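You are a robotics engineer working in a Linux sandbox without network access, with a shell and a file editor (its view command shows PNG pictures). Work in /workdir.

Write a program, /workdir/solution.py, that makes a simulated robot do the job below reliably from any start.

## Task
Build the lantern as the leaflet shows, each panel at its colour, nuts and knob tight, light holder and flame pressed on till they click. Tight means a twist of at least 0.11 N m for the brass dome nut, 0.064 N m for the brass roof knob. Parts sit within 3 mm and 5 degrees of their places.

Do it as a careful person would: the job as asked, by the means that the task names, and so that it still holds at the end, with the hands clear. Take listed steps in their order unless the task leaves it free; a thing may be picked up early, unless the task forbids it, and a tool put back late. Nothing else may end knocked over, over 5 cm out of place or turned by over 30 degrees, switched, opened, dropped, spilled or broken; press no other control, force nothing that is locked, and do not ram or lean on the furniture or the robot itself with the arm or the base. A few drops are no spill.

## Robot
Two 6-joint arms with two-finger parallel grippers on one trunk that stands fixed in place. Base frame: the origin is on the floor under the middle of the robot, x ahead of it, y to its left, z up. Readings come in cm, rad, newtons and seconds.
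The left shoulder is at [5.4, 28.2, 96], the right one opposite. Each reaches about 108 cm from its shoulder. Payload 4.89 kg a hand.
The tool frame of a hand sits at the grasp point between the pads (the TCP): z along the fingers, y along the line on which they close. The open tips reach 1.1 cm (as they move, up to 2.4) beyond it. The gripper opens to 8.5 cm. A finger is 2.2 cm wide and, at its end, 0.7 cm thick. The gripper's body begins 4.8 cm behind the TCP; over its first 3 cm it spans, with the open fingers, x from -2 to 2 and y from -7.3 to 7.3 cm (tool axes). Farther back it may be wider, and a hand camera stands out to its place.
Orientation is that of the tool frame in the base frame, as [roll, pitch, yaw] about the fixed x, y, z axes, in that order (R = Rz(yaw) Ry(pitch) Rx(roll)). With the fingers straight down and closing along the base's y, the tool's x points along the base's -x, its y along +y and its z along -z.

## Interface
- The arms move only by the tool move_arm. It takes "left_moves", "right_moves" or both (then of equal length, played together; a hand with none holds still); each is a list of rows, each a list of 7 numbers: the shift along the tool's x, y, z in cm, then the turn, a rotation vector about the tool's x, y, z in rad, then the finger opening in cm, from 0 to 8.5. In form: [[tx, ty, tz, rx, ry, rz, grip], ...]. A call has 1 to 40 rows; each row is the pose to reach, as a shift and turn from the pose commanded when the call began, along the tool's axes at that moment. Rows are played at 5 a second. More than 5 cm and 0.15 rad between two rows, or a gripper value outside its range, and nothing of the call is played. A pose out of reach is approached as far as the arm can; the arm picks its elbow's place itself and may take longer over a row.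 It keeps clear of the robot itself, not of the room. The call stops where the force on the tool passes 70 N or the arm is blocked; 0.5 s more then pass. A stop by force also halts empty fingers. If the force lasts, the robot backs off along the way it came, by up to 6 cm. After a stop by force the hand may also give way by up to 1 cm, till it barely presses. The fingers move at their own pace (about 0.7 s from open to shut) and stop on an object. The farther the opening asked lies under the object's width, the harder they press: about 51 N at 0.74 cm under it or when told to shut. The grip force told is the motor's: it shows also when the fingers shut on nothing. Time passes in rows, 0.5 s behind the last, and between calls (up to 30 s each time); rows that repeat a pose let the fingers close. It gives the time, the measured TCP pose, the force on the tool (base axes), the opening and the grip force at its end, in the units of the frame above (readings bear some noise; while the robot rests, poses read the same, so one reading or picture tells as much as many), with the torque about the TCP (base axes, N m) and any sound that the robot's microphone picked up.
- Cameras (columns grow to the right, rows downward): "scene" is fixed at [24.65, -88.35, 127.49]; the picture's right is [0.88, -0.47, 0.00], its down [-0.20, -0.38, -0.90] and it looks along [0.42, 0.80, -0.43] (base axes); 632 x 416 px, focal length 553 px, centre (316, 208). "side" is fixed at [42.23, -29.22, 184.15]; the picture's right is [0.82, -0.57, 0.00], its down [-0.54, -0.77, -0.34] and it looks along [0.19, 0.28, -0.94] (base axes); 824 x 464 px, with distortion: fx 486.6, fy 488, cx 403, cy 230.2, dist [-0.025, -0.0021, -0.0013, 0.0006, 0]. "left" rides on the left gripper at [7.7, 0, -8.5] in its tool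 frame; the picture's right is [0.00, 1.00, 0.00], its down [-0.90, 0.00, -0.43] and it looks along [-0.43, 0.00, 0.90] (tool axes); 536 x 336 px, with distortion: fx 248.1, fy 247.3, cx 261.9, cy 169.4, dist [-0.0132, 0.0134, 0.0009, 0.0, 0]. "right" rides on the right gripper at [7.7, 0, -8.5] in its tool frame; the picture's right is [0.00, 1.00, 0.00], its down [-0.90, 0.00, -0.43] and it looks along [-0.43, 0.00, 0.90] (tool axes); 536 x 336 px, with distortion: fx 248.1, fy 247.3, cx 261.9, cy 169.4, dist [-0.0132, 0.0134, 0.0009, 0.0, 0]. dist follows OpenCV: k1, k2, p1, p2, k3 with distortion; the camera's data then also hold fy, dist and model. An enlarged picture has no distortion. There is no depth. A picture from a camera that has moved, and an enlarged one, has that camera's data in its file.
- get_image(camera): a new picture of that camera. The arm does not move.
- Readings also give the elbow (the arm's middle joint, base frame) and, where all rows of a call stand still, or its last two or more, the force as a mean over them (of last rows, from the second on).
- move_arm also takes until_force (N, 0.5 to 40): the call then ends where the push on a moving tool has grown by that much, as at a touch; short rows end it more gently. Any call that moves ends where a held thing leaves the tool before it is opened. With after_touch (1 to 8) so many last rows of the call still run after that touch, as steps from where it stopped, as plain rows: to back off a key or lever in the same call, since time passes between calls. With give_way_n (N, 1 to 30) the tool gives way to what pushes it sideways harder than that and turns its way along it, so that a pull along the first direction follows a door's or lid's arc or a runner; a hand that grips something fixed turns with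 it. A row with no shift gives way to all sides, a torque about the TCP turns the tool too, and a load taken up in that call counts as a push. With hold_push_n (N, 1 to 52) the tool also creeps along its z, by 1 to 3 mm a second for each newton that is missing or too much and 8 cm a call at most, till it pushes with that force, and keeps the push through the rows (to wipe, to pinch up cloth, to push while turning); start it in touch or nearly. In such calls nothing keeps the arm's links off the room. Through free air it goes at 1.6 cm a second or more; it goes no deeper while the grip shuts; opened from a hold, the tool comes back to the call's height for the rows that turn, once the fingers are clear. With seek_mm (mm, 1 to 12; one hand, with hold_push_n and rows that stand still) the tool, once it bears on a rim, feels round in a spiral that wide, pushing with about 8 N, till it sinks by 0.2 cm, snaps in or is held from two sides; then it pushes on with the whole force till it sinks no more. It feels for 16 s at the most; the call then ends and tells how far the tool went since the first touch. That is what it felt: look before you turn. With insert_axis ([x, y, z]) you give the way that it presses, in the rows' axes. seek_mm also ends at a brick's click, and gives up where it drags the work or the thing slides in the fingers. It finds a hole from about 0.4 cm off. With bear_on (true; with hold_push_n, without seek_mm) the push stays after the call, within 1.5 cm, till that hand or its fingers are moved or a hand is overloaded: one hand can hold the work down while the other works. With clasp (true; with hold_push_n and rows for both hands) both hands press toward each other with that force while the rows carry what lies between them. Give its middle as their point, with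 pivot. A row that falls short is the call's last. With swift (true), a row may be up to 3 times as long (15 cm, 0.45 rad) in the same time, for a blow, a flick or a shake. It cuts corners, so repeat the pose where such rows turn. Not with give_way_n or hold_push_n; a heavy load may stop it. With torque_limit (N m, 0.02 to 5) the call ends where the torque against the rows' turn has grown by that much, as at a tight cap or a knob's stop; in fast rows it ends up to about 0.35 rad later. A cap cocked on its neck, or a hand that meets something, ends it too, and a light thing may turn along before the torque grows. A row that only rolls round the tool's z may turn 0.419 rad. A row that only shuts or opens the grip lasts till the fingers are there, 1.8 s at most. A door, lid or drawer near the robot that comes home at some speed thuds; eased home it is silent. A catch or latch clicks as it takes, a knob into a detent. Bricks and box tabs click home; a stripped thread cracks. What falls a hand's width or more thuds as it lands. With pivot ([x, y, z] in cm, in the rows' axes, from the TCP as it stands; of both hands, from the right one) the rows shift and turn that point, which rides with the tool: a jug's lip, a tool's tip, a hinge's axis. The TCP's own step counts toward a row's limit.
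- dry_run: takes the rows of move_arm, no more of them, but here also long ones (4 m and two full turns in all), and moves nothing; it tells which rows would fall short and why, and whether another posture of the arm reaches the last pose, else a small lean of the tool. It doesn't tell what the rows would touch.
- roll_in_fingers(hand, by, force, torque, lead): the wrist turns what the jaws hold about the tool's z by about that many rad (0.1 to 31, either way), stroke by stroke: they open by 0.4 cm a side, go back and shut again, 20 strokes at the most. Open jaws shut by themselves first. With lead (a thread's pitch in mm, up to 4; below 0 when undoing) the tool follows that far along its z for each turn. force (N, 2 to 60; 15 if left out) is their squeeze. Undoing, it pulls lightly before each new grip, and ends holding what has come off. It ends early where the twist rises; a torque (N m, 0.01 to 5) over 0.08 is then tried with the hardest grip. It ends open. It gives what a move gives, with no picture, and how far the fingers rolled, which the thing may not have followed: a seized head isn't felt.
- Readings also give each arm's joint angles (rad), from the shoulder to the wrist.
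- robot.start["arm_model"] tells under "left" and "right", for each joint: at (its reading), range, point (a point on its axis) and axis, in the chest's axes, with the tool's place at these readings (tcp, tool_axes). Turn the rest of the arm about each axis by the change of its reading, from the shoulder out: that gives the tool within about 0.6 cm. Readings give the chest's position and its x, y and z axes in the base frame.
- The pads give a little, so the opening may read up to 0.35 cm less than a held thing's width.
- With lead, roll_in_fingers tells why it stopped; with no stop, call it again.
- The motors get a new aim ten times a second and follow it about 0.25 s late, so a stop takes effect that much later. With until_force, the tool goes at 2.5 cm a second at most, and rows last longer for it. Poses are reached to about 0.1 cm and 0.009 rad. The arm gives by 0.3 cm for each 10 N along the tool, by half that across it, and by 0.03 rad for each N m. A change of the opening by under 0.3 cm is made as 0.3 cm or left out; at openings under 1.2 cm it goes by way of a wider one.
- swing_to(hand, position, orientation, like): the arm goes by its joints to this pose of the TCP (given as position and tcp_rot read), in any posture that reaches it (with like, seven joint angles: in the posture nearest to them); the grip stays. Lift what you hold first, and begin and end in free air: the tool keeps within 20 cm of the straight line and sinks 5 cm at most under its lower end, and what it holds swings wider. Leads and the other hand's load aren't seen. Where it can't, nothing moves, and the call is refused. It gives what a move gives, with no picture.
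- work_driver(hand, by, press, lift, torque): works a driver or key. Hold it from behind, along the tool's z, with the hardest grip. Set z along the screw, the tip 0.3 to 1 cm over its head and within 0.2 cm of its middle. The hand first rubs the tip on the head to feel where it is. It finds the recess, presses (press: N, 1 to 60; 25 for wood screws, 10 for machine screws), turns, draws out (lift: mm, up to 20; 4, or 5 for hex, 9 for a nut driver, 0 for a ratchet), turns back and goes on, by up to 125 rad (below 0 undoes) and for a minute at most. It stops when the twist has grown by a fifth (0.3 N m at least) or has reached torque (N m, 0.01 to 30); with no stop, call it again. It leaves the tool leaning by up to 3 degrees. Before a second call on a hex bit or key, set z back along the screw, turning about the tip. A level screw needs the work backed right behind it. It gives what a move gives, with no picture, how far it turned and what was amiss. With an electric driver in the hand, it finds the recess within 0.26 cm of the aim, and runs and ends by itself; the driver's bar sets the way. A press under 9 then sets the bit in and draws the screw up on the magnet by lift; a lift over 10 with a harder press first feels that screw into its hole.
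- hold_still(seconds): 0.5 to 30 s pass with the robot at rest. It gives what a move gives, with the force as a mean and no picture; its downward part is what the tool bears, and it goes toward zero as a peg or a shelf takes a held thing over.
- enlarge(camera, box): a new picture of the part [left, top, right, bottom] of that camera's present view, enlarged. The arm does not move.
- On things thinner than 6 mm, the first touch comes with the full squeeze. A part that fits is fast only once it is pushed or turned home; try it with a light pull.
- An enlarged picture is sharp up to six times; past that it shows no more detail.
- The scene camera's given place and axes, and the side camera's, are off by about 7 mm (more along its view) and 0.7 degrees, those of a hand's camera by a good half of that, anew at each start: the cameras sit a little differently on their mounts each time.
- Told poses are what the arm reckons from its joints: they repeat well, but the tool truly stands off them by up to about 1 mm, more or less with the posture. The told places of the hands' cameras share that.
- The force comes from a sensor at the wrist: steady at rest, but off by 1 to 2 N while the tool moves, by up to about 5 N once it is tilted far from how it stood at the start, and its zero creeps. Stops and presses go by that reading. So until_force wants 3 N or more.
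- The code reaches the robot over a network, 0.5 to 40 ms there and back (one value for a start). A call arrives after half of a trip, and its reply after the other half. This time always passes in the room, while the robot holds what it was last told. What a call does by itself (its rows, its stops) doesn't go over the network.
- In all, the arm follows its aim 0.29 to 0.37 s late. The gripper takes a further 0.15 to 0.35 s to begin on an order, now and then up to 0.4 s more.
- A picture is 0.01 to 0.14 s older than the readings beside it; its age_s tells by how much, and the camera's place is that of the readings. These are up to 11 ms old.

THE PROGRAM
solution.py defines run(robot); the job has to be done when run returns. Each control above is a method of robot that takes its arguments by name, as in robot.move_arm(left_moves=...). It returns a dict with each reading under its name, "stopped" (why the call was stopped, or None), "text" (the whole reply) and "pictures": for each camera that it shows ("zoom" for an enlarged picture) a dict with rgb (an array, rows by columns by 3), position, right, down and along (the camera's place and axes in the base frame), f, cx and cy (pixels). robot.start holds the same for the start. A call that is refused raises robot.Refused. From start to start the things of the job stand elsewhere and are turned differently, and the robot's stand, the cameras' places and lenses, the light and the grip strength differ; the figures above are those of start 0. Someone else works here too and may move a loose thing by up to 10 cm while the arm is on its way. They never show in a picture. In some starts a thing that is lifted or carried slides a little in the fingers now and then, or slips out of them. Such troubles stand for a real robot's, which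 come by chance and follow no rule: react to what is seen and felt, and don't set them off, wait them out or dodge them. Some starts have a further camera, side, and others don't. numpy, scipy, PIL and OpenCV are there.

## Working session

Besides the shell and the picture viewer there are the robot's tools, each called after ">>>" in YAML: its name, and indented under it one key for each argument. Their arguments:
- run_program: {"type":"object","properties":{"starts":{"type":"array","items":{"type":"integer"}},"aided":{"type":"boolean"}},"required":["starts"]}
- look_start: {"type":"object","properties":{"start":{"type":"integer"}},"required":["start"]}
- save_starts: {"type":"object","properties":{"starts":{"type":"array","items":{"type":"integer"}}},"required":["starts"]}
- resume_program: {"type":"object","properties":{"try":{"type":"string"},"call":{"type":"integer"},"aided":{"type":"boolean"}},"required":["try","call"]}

Start 0 reads:
time: 0.0
left_position: [56.04, 26.47, 101.82]
left_tcp_rot: [3.141, 0.0, 3.142]
left_force: [0.0, 0.0, 0.0]
left_wrist_torque: [0.0, 0.0, 0.0]
left_gripper_width: 8.53
left_gripper_force: 0.1
left_joint angles: [0.042, 0.08, 0.0, 1.812, 1.892, 1.571, 0.042]
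left_elbow: [9.41, 41.2, 138.41]
right_position: [51.4, -22.52, 108.41]
right_tcp_rot: [3.141, 0.0, 3.14]
right_force: [0.0, 0.0, 0.0]
right_wrist_torque: [0.0, 0.0, 0.0]
right_gripper_width: 8.53
right_gripper_force: 0.0
right_joint angles: [0.131, -0.028, 0.0, 1.749, 1.721, 1.571, 0.131]
right_elbow: [4.71, -41.5, 138.5]
chest position: [-0.01, -0.0, 96.01]
chest axes: [[1.0, -0.0004, 0.0], [0.0004, 1.0, 0.0], [0.0, 0.0, 1.0]]
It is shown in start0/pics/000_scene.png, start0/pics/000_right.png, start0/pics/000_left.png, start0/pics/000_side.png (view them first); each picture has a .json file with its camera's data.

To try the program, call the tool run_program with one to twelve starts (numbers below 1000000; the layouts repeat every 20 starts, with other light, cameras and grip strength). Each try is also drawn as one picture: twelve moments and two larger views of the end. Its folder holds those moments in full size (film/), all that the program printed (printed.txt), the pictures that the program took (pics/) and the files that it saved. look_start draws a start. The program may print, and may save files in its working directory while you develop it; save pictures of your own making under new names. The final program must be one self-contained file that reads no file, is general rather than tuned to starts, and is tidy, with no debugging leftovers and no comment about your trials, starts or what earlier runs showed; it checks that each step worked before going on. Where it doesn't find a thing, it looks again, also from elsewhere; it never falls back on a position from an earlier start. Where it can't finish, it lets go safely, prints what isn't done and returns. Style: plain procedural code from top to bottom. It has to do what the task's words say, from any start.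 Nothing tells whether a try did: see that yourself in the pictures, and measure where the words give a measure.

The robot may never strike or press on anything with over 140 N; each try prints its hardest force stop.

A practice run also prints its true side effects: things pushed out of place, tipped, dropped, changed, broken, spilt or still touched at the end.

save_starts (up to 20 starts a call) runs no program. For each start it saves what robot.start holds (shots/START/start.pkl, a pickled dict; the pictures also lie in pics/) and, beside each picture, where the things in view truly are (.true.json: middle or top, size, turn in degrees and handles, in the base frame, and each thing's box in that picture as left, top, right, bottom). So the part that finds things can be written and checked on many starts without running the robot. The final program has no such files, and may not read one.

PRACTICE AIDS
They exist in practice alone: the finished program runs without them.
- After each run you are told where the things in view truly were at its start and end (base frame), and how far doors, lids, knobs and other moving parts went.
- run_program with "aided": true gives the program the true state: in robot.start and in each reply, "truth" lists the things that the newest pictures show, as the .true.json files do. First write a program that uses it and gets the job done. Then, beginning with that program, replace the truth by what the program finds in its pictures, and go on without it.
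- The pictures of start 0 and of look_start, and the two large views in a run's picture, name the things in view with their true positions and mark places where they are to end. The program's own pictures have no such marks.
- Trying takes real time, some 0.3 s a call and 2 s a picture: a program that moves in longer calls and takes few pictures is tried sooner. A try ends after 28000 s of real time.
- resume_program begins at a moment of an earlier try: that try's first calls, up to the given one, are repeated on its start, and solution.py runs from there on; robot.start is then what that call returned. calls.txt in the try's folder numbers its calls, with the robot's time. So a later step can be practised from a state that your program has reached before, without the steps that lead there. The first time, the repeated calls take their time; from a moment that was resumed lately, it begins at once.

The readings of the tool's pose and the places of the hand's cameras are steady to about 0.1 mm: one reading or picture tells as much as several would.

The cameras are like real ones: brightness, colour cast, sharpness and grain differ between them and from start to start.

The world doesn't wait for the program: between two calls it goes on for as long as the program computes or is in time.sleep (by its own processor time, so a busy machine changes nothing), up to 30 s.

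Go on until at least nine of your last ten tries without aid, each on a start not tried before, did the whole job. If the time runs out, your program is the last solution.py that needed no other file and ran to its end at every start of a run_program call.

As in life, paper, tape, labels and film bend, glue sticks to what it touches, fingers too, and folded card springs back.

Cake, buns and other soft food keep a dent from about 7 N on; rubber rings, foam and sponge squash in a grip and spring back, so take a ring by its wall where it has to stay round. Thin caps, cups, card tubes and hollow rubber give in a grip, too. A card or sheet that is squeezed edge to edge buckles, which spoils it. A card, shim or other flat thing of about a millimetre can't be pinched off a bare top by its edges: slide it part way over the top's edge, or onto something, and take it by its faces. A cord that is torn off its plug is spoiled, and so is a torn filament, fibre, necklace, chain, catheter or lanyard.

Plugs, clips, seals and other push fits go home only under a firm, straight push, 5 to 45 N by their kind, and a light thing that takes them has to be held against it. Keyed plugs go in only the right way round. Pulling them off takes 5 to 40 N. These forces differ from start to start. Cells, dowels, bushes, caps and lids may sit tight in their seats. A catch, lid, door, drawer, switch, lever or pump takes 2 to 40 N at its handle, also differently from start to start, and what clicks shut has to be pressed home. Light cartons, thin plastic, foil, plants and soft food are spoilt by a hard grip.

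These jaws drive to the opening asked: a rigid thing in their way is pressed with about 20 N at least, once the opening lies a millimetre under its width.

```bash
cd /workdir; ls -laR . | head -50; cat start0/pics/*.json; nproc; free -g; python3 -c "import cv2, scipy, numpy; print(cv2.__version__, scipy.__version__, numpy.__version__)"
```

```text
.:
total 16
drwxr-xr-x  4 agent agent 4096 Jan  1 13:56 .
drwxr-xr-x 22 root  root  4096 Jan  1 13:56 ..
drwxr-xr-x  2 agent agent 4096 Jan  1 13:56 pics
drwxr-xr-x  3 agent agent 4096 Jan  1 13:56 start0

./pics:
total 8
drwxr-xr-x 2 agent agent 4096 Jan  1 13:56 .
drwxr-xr-x 4 agent agent 4096 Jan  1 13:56 ..

./start0:
total 12
drwxr-xr-x 3 agent agent 4096 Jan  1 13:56 .
drwxr-xr-x 4 agent agent 4096 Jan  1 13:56 ..
drwxr-xr-x 2 agent agent 4096 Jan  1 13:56 pics

./start0/pics:
total 1408
drwxr-xr-x 2 agent agent   4096 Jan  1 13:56 .
drwxr-xr-x 3 agent agent   4096 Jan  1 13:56 ..
-rw-r--r-- 1 agent agent    270 Jan  1  1970 000_left.json
-rw-r--r-- 1 agent agent 234331 Jan  1  1970 000_left.png
-rw-r--r-- 1 agent agent    270 Jan  1  1970 000_right.json
-rw-r--r-- 1 agent agent 257796 Jan  1  1970 000_right.png
-rw-r--r-- 1 agent agent    196 Jan  1  1970 000_scene.json
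-rw-r--r-- 1 agent agent 417582 Jan  1  1970 000_scene.png
-rw-r--r-- 1 agent agent    274 Jan  1  1970 000_side.json
-rw-r--r-- 1 agent agent 502196 Jan  1  1970 000_side.png
{"position": [48.38, 26.39, 110.26], "right": [0.0015, 1.0, -0.0007], "down": [0.9022, -0.0011, 0.4314], "along": [0.4314, -0.0013, -0.9022], "f": 248.1, "cx": 261.9, "cy": 169.4, "fy": 247.3, "dist": [-0.0132, 0.0134, 0.0009, 0.0, 0], "model": "radial", "age_s": 0.103}{"position": [43.69, -22.55, 116.91], "right": [0.0024, 1.0, 0.0007], "down": [0.9024, -0.0024, 0.4308], "along": [0.4308, -0.0005, -0.9024], "f": 248.1, "cx": 261.9, "cy": 169.4, "fy": 247.3, "dist": [-0.0132, 0.0134, 0.0009, 0.0, 0], "model": "radial", "age_s": 0.103}{"position": [24.65, -88.35, 127.49], "right": [0.883, -0.4694, 0.0], "down": [-0.2034, -0.3826, -0.9013], "along": [0.4231, 0.7958, -0.4333], "f": 553.4, "cx": 316.0, "cy": 208.0, "age_s": 0.116}{"position": [42.23, -29.22, 184.15], "right": [0.82, -0.5724, 0.0], "down": [-0.5387, -0.7718, -0.3377], "along": [0.1933, 0.2769, -0.9413], "f": 486.6, "cx": 403.0, "cy": 230.2, "fy": 488.0, "dist": [-0.025, -0.0021, -0.0013, 0.0006, 0], "model": "radial", "age_s": 0.101}2
               total        used        free      shared  buff/cache   available
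Mem:               3           0           3           0           0           3
Swap:              0           0           0
4.12.0 1.16.1 2.3.5
```

View /workdir/start0/pics/000_scene.png

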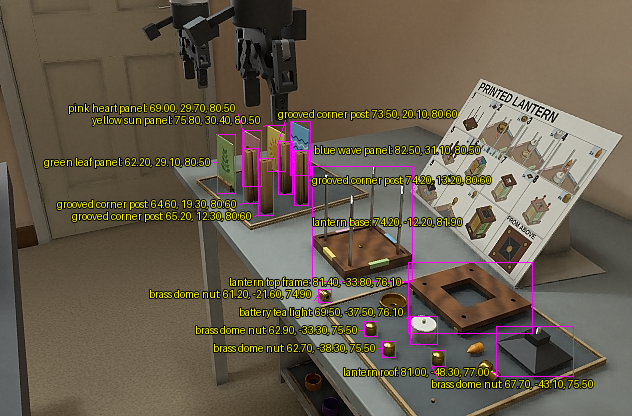

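View /workdir/start0/pics/000_side.png

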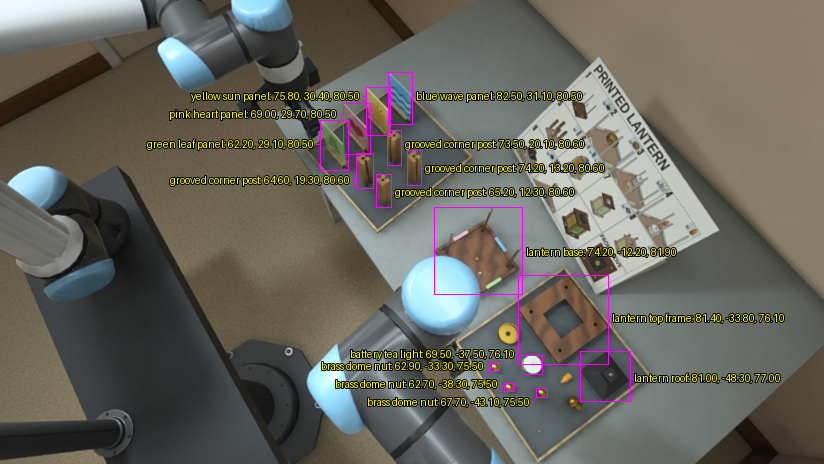

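View /workdir/start0/pics/000_left.png

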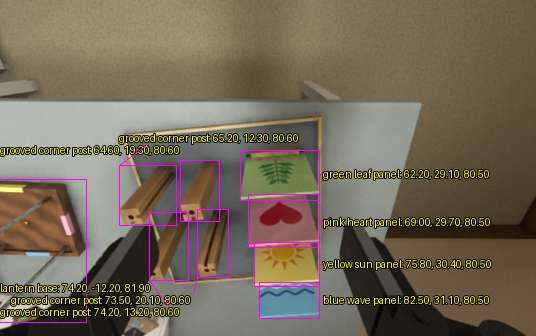

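View /workdir/start0/pics/000_right.png

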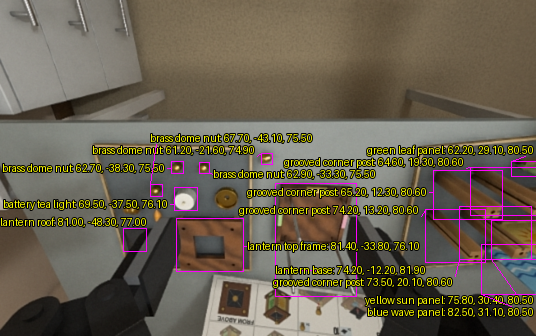

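>>> save_starts:
  starts: [0,1,2,3,4,5,6,7,8,9,10,11,12,13,14,15,16,17,18,19]

```text
shots/0: start.pkl, pics/000_scene.true.json, pics/000_right.true.json, pics/000_left.true.json, pics/000_side.true.json
shots/1: start.pkl, pics/000_scene.true.json, pics/000_right.true.json, pics/000_left.true.json, pics/000_side.true.json
shots/2: start.pkl, pics/000_scene.true.json, pics/000_right.true.json, pics/000_left.true.json, pics/000_side.true.json
shots/3: start.pkl, pics/000_scene.true.json, pics/000_right.true.json, pics/000_left.true.json, pics/000_side.true.json
shots/4: start.pkl, pics/000_scene.true.json, pics/000_right.true.json, pics/000_left.true.json, pics/000_side.true.json
shots/5: start.pkl, pics/000_scene.true.json, pics/000_right.true.json, pics/000_left.true.json, pics/000_side.true.json
shots/6: start.pkl, pics/000_scene.true.json, pics/000_right.true.json, pics/000_left.true.json, pics/000_side.true.json
shots/7: start.pkl, pics/000_scene.true.json, pics/000_right.true.json, pics/000_left.true.json, pics/000_side.true.json
shots/8: start.pkl, pics/000_scene.true.json, pics/000_right.true.json, pics/000_left.true.json, pics/000_side.true.json
shots/9: start.pkl, pics/000_scene.true.json, pics/000_right.true.json, pics/000_left.true.json, pics/000_side.true.json
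shots/10: start.pkl, pics/000_scene.true.json, pics/000_right.true.json, pics/000_left.true.json, pics/000_side.true.json
shots/11: start.pkl, pics/000_scene.true.json, pics/000_right.true.json, pics/000_left.true.json, pics/000_side.true.json
shots/12: start.pkl, pics/000_scene.true.json, pics/000_right.true.json, pics/000_left.true.json, pics/000_side.true.json
shots/13: start.pkl, pics/000_scene.true.json, pics/000_right.true.json, pics/000_left.true.json, pics/000_side.true.json
shots/14: start.pkl, pics/000_scene.true.json, pics/000_right.true.json, pics/000_left.true.json, pics/000_side.true.json
shots/15: start.pkl, pics/000_scene.true.json, pics/000_right.true.json, pics/000_left.true.json, pics/000_side.true.json
shots/16: start.pkl, pics/000_scene.true.json, pics/000_right.true.json, pics/000_left.true.json, pics/000_side.true.json
shots/17: start.pkl, pics/000_scene.true.json, pics/000_right.true.json, pics/000_left.true.json, pics/000_side.true.json
shots/18: start.pkl, pics/000_scene.true.json, pics/000_right.true.json, pics/000_left.true.json, pics/000_side.true.json
shots/19: start.pkl, pics/000_scene.true.json, pics/000_right.true.json, pics/000_left.true.json, pics/000_side.true.json
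```

```bash
cd /workdir; ls -R shots/0; python3 -c "
import json
for c in ['scene','side','left','right']:
    d=json.load(open(f'shots/0/pics/000_{c}.true.json'))
    print(c, type(d))
    for t in (d if isinstance(d,list) else d.items()): print('  ',t)
"
python3 -c "
import pickle, numpy as np
d=pickle.load(open('shots/0/start.pkl','rb'))
for k,v in d.items():
    if k=='pictures':
        for c,p in v.items(): print(c,{kk:(vv if kk!='rgb' else vv.shape) for kk,vv in p.items()})
    else: print(k,':',v)
"
```

```text
shots/0:
pics
start.pkl

shots/0/pics:
000_left.json
000_left.png
000_left.true.json
000_right.json
000_right.png
000_right.true.json
000_scene.json
000_scene.png
000_scene.true.json
000_side.json
000_side.png
000_side.true.json
scene <class 'dict'>
   ('time_s', 0.0)
   ('things', [{'name': 'lantern base', 'centre': [74.2, -12.2, 81.9], 'size': [14.0, 14.0, 15.7], 'yaw': -93.0, 'tilt': 0, 'foot_top_z': [74.0, 89.7], 'box': [312, 166, 412, 281]}, {'name': 'grooved corner post', 'centre': [64.6, 19.3, 80.6], 'size': [2.2, 2.2, 12.0], 'yaw': -84.0, 'tilt': 0, 'foot_top_z': [74.6, 86.6], 'box': [243, 148, 258, 203]}, {'name': 'yellow sun panel', 'centre': [75.8, 30.4, 80.5], 'size': [8.6, 0.3, 11.9], 'yaw': -84.0, 'tilt': 1, 'foot_top_z': [74.6, 86.5], 'box': [267, 125, 285, 171]}, {'name': 'grooved corner post', 'centre': [65.2, 12.3, 80.6], 'size': [2.2, 2.2, 12.0], 'yaw': 6.0, 'tilt': 0, 'foot_top_z': [74.6, 86.6], 'box': [258, 158, 273, 215]}, {'name': 'green leaf panel', 'centre': [62.2, 29.1, 80.5], 'size': [8.6, 0.3, 11.9], 'yaw': -84.0, 'tilt': 1, 'foot_top_z': [74.6, 86.5], 'box': [217, 134, 235, 193]}, {'name': 'grooved corner post', 'centre': [73.5, 20.1, 80.6], 'size': [2.2, 2.2, 12.0], 'yaw': 96.0, 'tilt': 0, 'foot_top_z': [74.6, 86.6], 'box':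 [278, 141, 292, 194]}, {'name': 'blue wave panel', 'centre': [82.5, 31.1, 80.5], 'size': [8.6, 0.3, 11.9], 'yaw': -84.0, 'tilt': 1, 'foot_top_z': [74.6, 86.5], 'box': [290, 121, 310, 175]}, {'name': 'grooved corner post', 'centre': [74.2, 13.2, 80.6], 'size': [2.2, 2.2, 12.0], 'yaw': -84.0, 'tilt': 0, 'foot_top_z': [74.6, 86.6], 'box': [294, 150, 308, 205]}, {'name': 'pink heart panel', 'centre': [69.0, 29.7, 80.5], 'size': [8.6, 0.3, 11.9], 'yaw': -84.0, 'tilt': 1, 'foot_top_z': [74.6, 86.5], 'box': [242, 130, 261, 186]}, {'name': 'battery tea light', 'centre': [69.5, -37.5, 76.1], 'size': [3.8, 3.8, 3.1], 'yaw': -92.0, 'tilt': 0, 'foot_top_z': [74.6, 77.7], 'box': [410, 316, 437, 344]}, {'name': 'lantern top frame', 'centre': [81.4, -33.8, 76.1], 'size': [14.0, 14.0, 1.0], 'yaw': -92.0, 'tilt': 0, 'foot_top_z': [75.6, 76.6], 'box': [408, 262, 532, 333]}, {'name': 'lantern roof', 'centre': [81.0, -48.3, 77.0], 'size': [7.4, 7.4, 4.9], 'yaw': -92.0, 'tilt': 0, 'foot_top_z': [74.6, 79.5], 'box': [496, 326, 573, 376]}, {'name': 'brass dome nut', 'centre': [61.2, -21.6, 74.9], 'size': [1.8, 1.7, 1.8], 'yaw': -169.0, 'tilt': 90, 'foot_top_z': [73.6, 76.1], 'box': [318, 289, 331, 302]}, {'name': 'brass dome nut', 'centre': [62.9, -33.3, 75.5], 'size': [1.8, 1.7, 1.8], 'yaw': -92.0, 'tilt': 0, 'foot_top_z': [74.6, 76.4], 'box': [364, 321, 377, 336]}, {'name': 'brass dome nut', 'centre': [62.7, -38.3, 75.5], 'size': [1.8, 1.7, 1.8], 'yaw': -92.0, 'tilt': 0, 'foot_top_z': [74.6, 76.4], 'box': [382, 341, 395, 357]}, {'name': 'brass dome nut', 'centre': [67.7, -43.1, 75.5], 'size': [1.8, 1.7, 1.8], 'yaw': -150.0, 'tilt': 0, 'foot_top_z': [74.6, 76.4], 'box': [431, 350, 445, 366]}])
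side <class 'dict'>
   ('time_s', 0.0)
   ('things', [{'name': 'lantern base', 'centre': [74.2, -12.2, 81.9], 'size': [14.0, 14.0, 15.7], 'yaw': -93.0, 'tilt': 0, 'foot_top_z': [74.0, 89.7], 'box': [434, 207, 522, 294]}, {'name': 'grooved corner post', 'centre': [64.6, 19.3, 80.6], 'size': [2.2, 2.2, 12.0], 'yaw': -84.0, 'tilt': 0, 'foot_top_z': [74.6, 86.6], 'box': [356, 153, 373, 188]}, {'name': 'yellow sun panel', 'centre': [75.8, 30.4, 80.5], 'size': [8.6, 0.3, 11.9], 'yaw': -84.0, 'tilt': 1, 'foot_top_z': [74.6, 86.5], 'box': [366, 87, 390, 135]}, {'name': 'grooved corner post', 'centre': [65.2, 12.3, 80.6], 'size': [2.2, 2.2, 12.0], 'yaw': 6.0, 'tilt': 0, 'foot_top_z': [74.6, 86.6], 'box': [376, 174, 391, 207]}, {'name': 'green leaf panel', 'centre': [62.2, 29.1, 80.5], 'size': [8.6, 0.3, 11.9], 'yaw': -84.0, 'tilt': 1, 'foot_top_z': [74.6, 86.5], 'box': [320, 120, 348, 170]}, {'name': 'grooved corner post', 'centre': [73.5, 20.1, 80.6], 'size': [2.2, 2.2, 12.0], 'yaw': 96.0, 'tilt': 0, 'foot_top_z': [74.6, 86.6], 'box': [387, 130, 401, 165]}, {'name': 'blue wave panel', 'centre': [82.5, 31.1, 80.5], 'size': [8.6, 0.3, 11.9], 'yaw': -84.0, 'tilt': 1, 'foot_top_z': [74.6, 86.5], 'box': [388, 72, 412, 124]}, {'name': 'grooved corner post', 'centre': [74.2, 13.2, 80.6], 'size': [2.2, 2.2, 12.0], 'yaw': -84.0, 'tilt': 0, 'foot_top_z': [74.6, 86.6], 'box': [407, 150, 421, 185]}, {'name': 'pink heart panel', 'centre': [69.0, 29.7, 80.5], 'size': [8.6, 0.3, 11.9], 'yaw': -84.0, 'tilt': 1, 'foot_top_z': [74.6, 86.5], 'box': [343, 103, 370, 154]}, {'name': 'battery tea light', 'centre': [69.5, -37.5, 76.1], 'size': [3.8, 3.8, 3.1], 'yaw': -92.0, 'tilt': 0, 'foot_top_z': [74.6, 77.7], 'box': [521, 355, 542, 374]}, {'name': 'lantern top frame', 'centre': [81.4, -33.8, 76.1],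 'size': [14.0, 14.0, 1.0], 'yaw': -92.0, 'tilt': 0, 'foot_top_z': [75.6, 76.6], 'box': [518, 275, 608, 364]}, {'name': 'lantern roof', 'centre': [81.0, -48.3, 77.0], 'size': [7.4, 7.4, 4.9], 'yaw': -92.0, 'tilt': 0, 'foot_top_z': [74.6, 79.5], 'box': [580, 351, 630, 401]}, {'name': 'brass dome nut', 'centre': [61.2, -21.6, 74.9], 'size': [1.8, 1.7, 1.8], 'yaw': -169.0, 'tilt': 90, 'foot_top_z': [73.6, 76.1]}, {'name': 'brass dome nut', 'centre': [62.9, -33.3, 75.5], 'size': [1.8, 1.7, 1.8], 'yaw': -92.0, 'tilt': 0, 'foot_top_z': [74.6, 76.4], 'box': [490, 362, 499, 371]}, {'name': 'brass dome nut', 'centre': [62.7, -38.3, 75.5], 'size': [1.8, 1.7, 1.8], 'yaw': -92.0, 'tilt': 0, 'foot_top_z': [74.6, 76.4], 'box': [504, 383, 514, 391]}, {'name': 'brass dome nut', 'centre': [67.7, -43.1, 75.5], 'size': [1.8, 1.7, 1.8], 'yaw': -150.0, 'tilt': 0, 'foot_top_z': [74.6, 76.4], 'box': [536, 388, 547, 397]}])
left <class 'dict'>
   ('time_s', 0.0)
   ('things', [{'name': 'lantern base', 'centre': [74.2, -12.2, 81.9], 'size': [14.0, 14.0, 15.7], 'yaw': -93.0, 'tilt': 0, 'foot_top_z': [74.0, 89.7], 'box': [-19, 179, 86, 322]}, {'name': 'grooved corner post', 'centre': [64.6, 19.3, 80.6], 'size': [2.2, 2.2, 12.0], 'yaw': -84.0, 'tilt': 0, 'foot_top_z': [74.6, 86.6], 'box': [180, 160, 219, 221]}, {'name': 'yellow sun panel', 'centre': [75.8, 30.4, 80.5], 'size': [8.6, 0.3, 11.9], 'yaw': -84.0, 'tilt': 1, 'foot_top_z': [74.6, 86.5], 'box': [254, 242, 319, 286]}, {'name': 'grooved corner post', 'centre': [65.2, 12.3, 80.6], 'size': [2.2, 2.2, 12.0], 'yaw': 6.0, 'tilt': 0, 'foot_top_z': [74.6, 86.6], 'box': [119, 165, 176, 225]}, {'name': 'green leaf panel', 'centre': [62.2, 29.1, 80.5], 'size': [8.6, 0.3, 11.9], 'yaw': -84.0, 'tilt': 1, 'foot_top_z': [74.6, 86.5], 'box': [240, 150, 319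, 200]}, {'name': 'grooved corner post', 'centre': [73.5, 20.1, 80.6], 'size': [2.2, 2.2, 12.0], 'yaw': 96.0, 'tilt': 0, 'foot_top_z': [74.6, 86.6], 'box': [197, 209, 228, 277]}, {'name': 'blue wave panel', 'centre': [82.5, 31.1, 80.5], 'size': [8.6, 0.3, 11.9], 'yaw': -84.0, 'tilt': 1, 'foot_top_z': [74.6, 86.5], 'box': [259, 282, 319, 318]}, {'name': 'grooved corner post', 'centre': [74.2, 13.2, 80.6], 'size': [2.2, 2.2, 12.0], 'yaw': -84.0, 'tilt': 0, 'foot_top_z': [74.6, 86.6], 'box': [149, 212, 188, 280]}, {'name': 'pink heart panel', 'centre': [69.0, 29.7, 80.5], 'size': [8.6, 0.3, 11.9], 'yaw': -84.0, 'tilt': 1, 'foot_top_z': [74.6, 86.5], 'box': [248, 194, 319, 247]}, {'name': 'battery tea light', 'centre': [69.5, -37.5, 76.1], 'size': [3.8, 3.8, 3.1], 'yaw': -92.0, 'tilt': 0, 'foot_top_z': [74.6, 77.7]}, {'name': 'lantern top frame', 'centre': [81.4, -33.8, 76.1], 'size': [14.0, 14.0, 1.0], 'yaw': -92.0, 'tilt': 0, 'foot_top_z': [75.6, 76.6]}, {'name': 'lantern roof', 'centre': [81.0, -48.3, 77.0], 'size': [7.4, 7.4, 4.9], 'yaw': -92.0, 'tilt': 0, 'foot_top_z': [74.6, 79.5]}, {'name': 'brass dome nut', 'centre': [61.2, -21.6, 74.9], 'size': [1.8, 1.7, 1.8], 'yaw': -169.0, 'tilt': 90, 'foot_top_z': [73.6, 76.1]}, {'name': 'brass dome nut', 'centre': [62.9, -33.3, 75.5], 'size': [1.8, 1.7, 1.8], 'yaw': -92.0, 'tilt': 0, 'foot_top_z': [74.6, 76.4]}, {'name': 'brass dome nut', 'centre': [62.7, -38.3, 75.5], 'size': [1.8, 1.7, 1.8], 'yaw': -92.0, 'tilt': 0, 'foot_top_z': [74.6, 76.4]}, {'name': 'brass dome nut', 'centre': [67.7, -43.1, 75.5], 'size': [1.8, 1.7, 1.8], 'yaw': -150.0, 'tilt': 0, 'foot_top_z': [74.6, 76.4]}])
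right <class 'dict'>
   ('time_s', 0.0)
   ('things', [{'name': 'lantern base', 'centre': [74.2, -12.2, 81.9], 'size': [14.0, 14.0, 15.7], 'yaw': -93.0, 'tilt': 0, 'foot_top_z': [74.0, 89.7], 'box': [275, 183, 356, 296]}, {'name': 'grooved corner post', 'centre': [64.6, 19.3, 80.6], 'size': [2.2, 2.2, 12.0], 'yaw': -84.0, 'tilt': 0, 'foot_top_z': [74.6, 86.6], 'box': [470, 167, 540, 215]}, {'name': 'yellow sun panel', 'centre': [75.8, 30.4, 80.5], 'size': [8.6, 0.3, 11.9], 'yaw': -84.0, 'tilt': 1, 'foot_top_z': [74.6, 86.5], 'box': [491, 220, 541, 259]}, {'name': 'grooved corner post', 'centre': [65.2, 12.3, 80.6], 'size': [2.2, 2.2, 12.0], 'yaw': 6.0, 'tilt': 0, 'foot_top_z': [74.6, 86.6], 'box': [433, 170, 502, 219]}, {'name': 'green leaf panel', 'centre': [62.2, 29.1, 80.5], 'size': [8.6, 0.3, 11.9], 'yaw': -84.0, 'tilt': 1, 'foot_top_z': [74.6, 86.5], 'box': [511, 161, 540, 176]}, {'name': 'grooved corner post', 'centre': [73.5, 20.1, 80.6], 'size': [2.2, 2.2, 12.0], 'yaw': 96.0, 'tilt': 0, 'foot_top_z': [74.6, 86.6], 'box': [459, 206, 531, 259]}, {'name': 'blue wave panel', 'centre': [82.5, 31.1, 80.5], 'size': [8.6, 0.3, 11.9], 'yaw': -84.0, 'tilt': 1, 'foot_top_z': [74.6, 86.5], 'box': [481, 244, 542, 294]}, {'name': 'grooved corner post', 'centre': [74.2, 13.2, 80.6], 'size': [2.2, 2.2, 12.0], 'yaw': -84.0, 'tilt': 0, 'foot_top_z': [74.6, 86.6], 'box': [425, 209, 485, 262]}, {'name': 'pink heart panel', 'centre': [69.0, 29.7, 80.5], 'size': [8.6, 0.3, 11.9], 'yaw': -84.0, 'tilt': 1, 'foot_top_z': [74.6, 86.5]}, {'name': 'battery tea light', 'centre': [69.5, -37.5, 76.1], 'size': [3.8, 3.8, 3.1], 'yaw': -92.0, 'tilt': 0, 'foot_top_z': [74.6, 77.7], 'box': [174, 187, 197, 210]}, {'name': 'lantern top frame', 'centre': [81.4, -33.8, 76.1], 'size': [14.0, 14.0, 1.0],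 'yaw': -92.0, 'tilt': 0, 'foot_top_z': [75.6, 76.6], 'box': [176, 218, 243, 271]}, {'name': 'lantern roof', 'centre': [81.0, -48.3, 77.0], 'size': [7.4, 7.4, 4.9], 'yaw': -92.0, 'tilt': 0, 'foot_top_z': [74.6, 79.5], 'box': [123, 228, 146, 251]}, {'name': 'brass dome nut', 'centre': [61.2, -21.6, 74.9], 'size': [1.8, 1.7, 1.8], 'yaw': -169.0, 'tilt': 90, 'foot_top_z': [73.6, 76.1], 'box': [261, 153, 272, 164]}, {'name': 'brass dome nut', 'centre': [62.9, -33.3, 75.5], 'size': [1.8, 1.7, 1.8], 'yaw': -92.0, 'tilt': 0, 'foot_top_z': [74.6, 76.4], 'box': [199, 162, 209, 173]}, {'name': 'brass dome nut', 'centre': [62.7, -38.3, 75.5], 'size': [1.8, 1.7, 1.8], 'yaw': -92.0, 'tilt': 0, 'foot_top_z': [74.6, 76.4], 'box': [171, 161, 183, 173]}, {'name': 'brass dome nut', 'centre': [67.7, -43.1, 75.5], 'size': [1.8, 1.7, 1.8], 'yaw': -150.0, 'tilt': 0, 'foot_top_z': [74.6, 76.4], 'box': [150, 184, 162, 196]}])
stopped : None
text : time: 0.0
left_position: [56.04, 26.47, 101.82]
left_tcp_rot: [3.141, 0.0, 3.142]
left_force: [0.0, 0.0, 0.0]
left_wrist_torque: [0.0, 0.0, 0.0]
left_gripper_width: 8.53
left_gripper_force: 0.1
left_joint angles: [0.042, 0.08, 0.0, 1.812, 1.892, 1.571, 0.042]
left_elbow: [9.41, 41.2, 138.41]
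right_position: [51.4, -22.52, 108.41]
right_tcp_rot: [3.141, 0.0, 3.14]
right_force: [0.0, 0.0, 0.0]
right_wrist_torque: [0.0, 0.0, 0.0]
right_gripper_width: 8.53
right_gripper_force: 0.0
right_joint angles: [0.131, -0.028, 0.0, 1.749, 1.721, 1.571, 0.131]
right_elbow: [4.71, -41.5, 138.5]
chest position: [-0.01, -0.0, 96.01]
chest axes: [[1.0, -0.0004, 0.0], [0.0004, 1.0, 0.0], [0.0, 0.0, 1.0]]
time : 0.0
left_position : [56.04, 26.47, 101.82]
left_tcp_rot : [3.141, 0.0, 3.142]
left_force : [0.0, 0.0, 0.0]
left_wrist_torque : [0.0, 0.0, 0.0]
left_gripper_width : 8.53
left_gripper_force : 0.1
left_joint angles : [0.042, 0.08, 0.0, 1.812, 1.892, 1.571, 0.042]
left_elbow : [9.41, 41.2, 138.41]
right_position : [51.4, -22.52, 108.41]
right_tcp_rot : [3.141, 0.0, 3.14]
right_force : [0.0, 0.0, 0.0]
right_wrist_torque : [0.0, 0.0, 0.0]
right_gripper_width : 8.53
right_gripper_force : 0.0
right_joint angles : [0.131, -0.028, 0.0, 1.749, 1.721, 1.571, 0.131]
right_elbow : [4.71, -41.5, 138.5]
chest position : [-0.01, -0.0, 96.01]
chest axes : [[1.0, -0.0004, 0.0], [0.0004, 1.0, 0.0], [0.0, 0.0, 1.0]]
scene {'position': array([ 24.65, -88.35, 127.49]), 'right': array([ 0.883 , -0.4694,  0.    ]), 'down': array([-0.2034, -0.3826, -0.9013]), 'along': array([ 0.4231,  0.7958, -0.4333]), 'f': 553.4, 'cx': 316.0, 'cy': 208.0, 'age_s': 0.116, 'rgb': (416, 632, 3)}
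right {'position': array([ 43.69, -22.55, 116.91]), 'right': array([2.4e-03, 1.0e+00, 7.0e-04]), 'down': array([ 0.9024, -0.0024,  0.4308]), 'along': array([ 4.308e-01, -5.000e-04, -9.024e-01]), 'f': 248.1, 'cx': 261.9, 'cy': 169.4, 'fy': 247.3, 'dist': array([-0.0132,  0.0134,  0.0009,  0.    ,  0.    ]), 'model': 'radial', 'age_s': 0.103, 'rgb': (336, 536, 3)}
left {'position': array([ 48.38,  26.39, 110.26]), 'right': array([ 1.5e-03,  1.0e+00, -7.0e-04]), 'down': array([ 0.9022, -0.0011,  0.4314]), 'along': array([ 0.4314, -0.0013, -0.9022]), 'f': 248.1, 'cx': 261.9, 'cy': 169.4, 'fy': 247.3, 'dist': array([-0.0132,  0.0134,  0.0009,  0.    ,  0.    ]), 'model': 'radial', 'age_s': 0.103, 'rgb': (336, 536, 3)}
side {'position': array([ 42.23, -29.22, 184.15]), 'right': array([ 0.82  , -0.5724,  0.    ]), 'down': array([-0.5387, -0.7718, -0.3377]), 'along': array([ 0.1933,  0.2769, -0.9413]), 'f': 486.6, 'cx': 403.0, 'cy': 230.2, 'fy': 488.0, 'dist': array([-0.025 , -0.0021, -0.0013,  0.0006,  0.    ]), 'model': 'radial', 'age_s': 0.101, 'rgb': (464, 824, 3)}
arm_model : {'left': {'at': [0.04136, 0.08046, 0.0, 1.81078, 1.89124, 1.57045, 0.04119], 'range': [[-2.96706, 2.96706], [-1.65806, 1.95477], [0.0, 0.0], [0.03491, 2.86234], [-1.15192, 4.76475], [-2.96706, 2.96706], [-3.05433, 3.05433]], 'point': [[6.0, 42.0, 0.0], [5.43, 28.21, 0.0], [5.43, 28.21, 0.0], [9.38, 41.16, 42.36], [46.56, 39.62, 30.01], [46.03, 26.93, 30.01], [56.02, 26.51, 20.01]], 'axis': [[0.0, 0.0, -1.0], [0.0413, 0.9991, 0.0], [0.0, 0.0, 0.0], [0.0413, 0.9991, 0.0], [-0.0413, -0.9991, 0.0], [0.9991, -0.0413, 0.0], [0.0, 0.0004, 1.0]], 'slides': [False, False, False, False, False, False, False], 'tcp': [56.02, 26.51, 5.81], 'tool_axes': [[-1.0, 0.0001, 0.0], [0.0001, 1.0, -0.0004], [0.0, -0.0004, -1.0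]]}, 'right': {'at': [0.13055, -0.02827, 0.0, 1.74952, 1.72089, 1.56992, 0.1316], 'range': [[-2.96706, 2.96706], [-1.65806, 1.95477], [0.0, 0.0], [0.03491, 2.86234], [-1.15192, 4.76475], [-2.96706, 2.96706], [-3.05433, 3.05433]], 'point': [[6.0, -42.0, 0.0], [4.2, -28.32, 0.0], [4.2, -28.32, 0.0], [4.72, -41.46, 42.48], [43.14, -36.42, 36.61], [41.49, -23.83, 36.61], [51.4, -22.52, 26.6]], 'axis': [[0.0, 0.0, 1.0], [-0.1301, 0.9915, 0.0], [0.0, 0.0, 0.0], [-0.1301, 0.9915, 0.0], [0.1301, -0.9915, 0.0], [-0.9915, -0.1301, 0.0004], [-0.0005, 0.0008, -1.0]], 'slides': [False, False, False, False, False, False, False], 'tcp': [51.4, -22.51, 12.4], 'tool_axes': [[-1.0, 0.0012, 0.0005], [0.0012, 1.0, 0.0008], [-0.0005, 0.0008, -1.0]]}}
```

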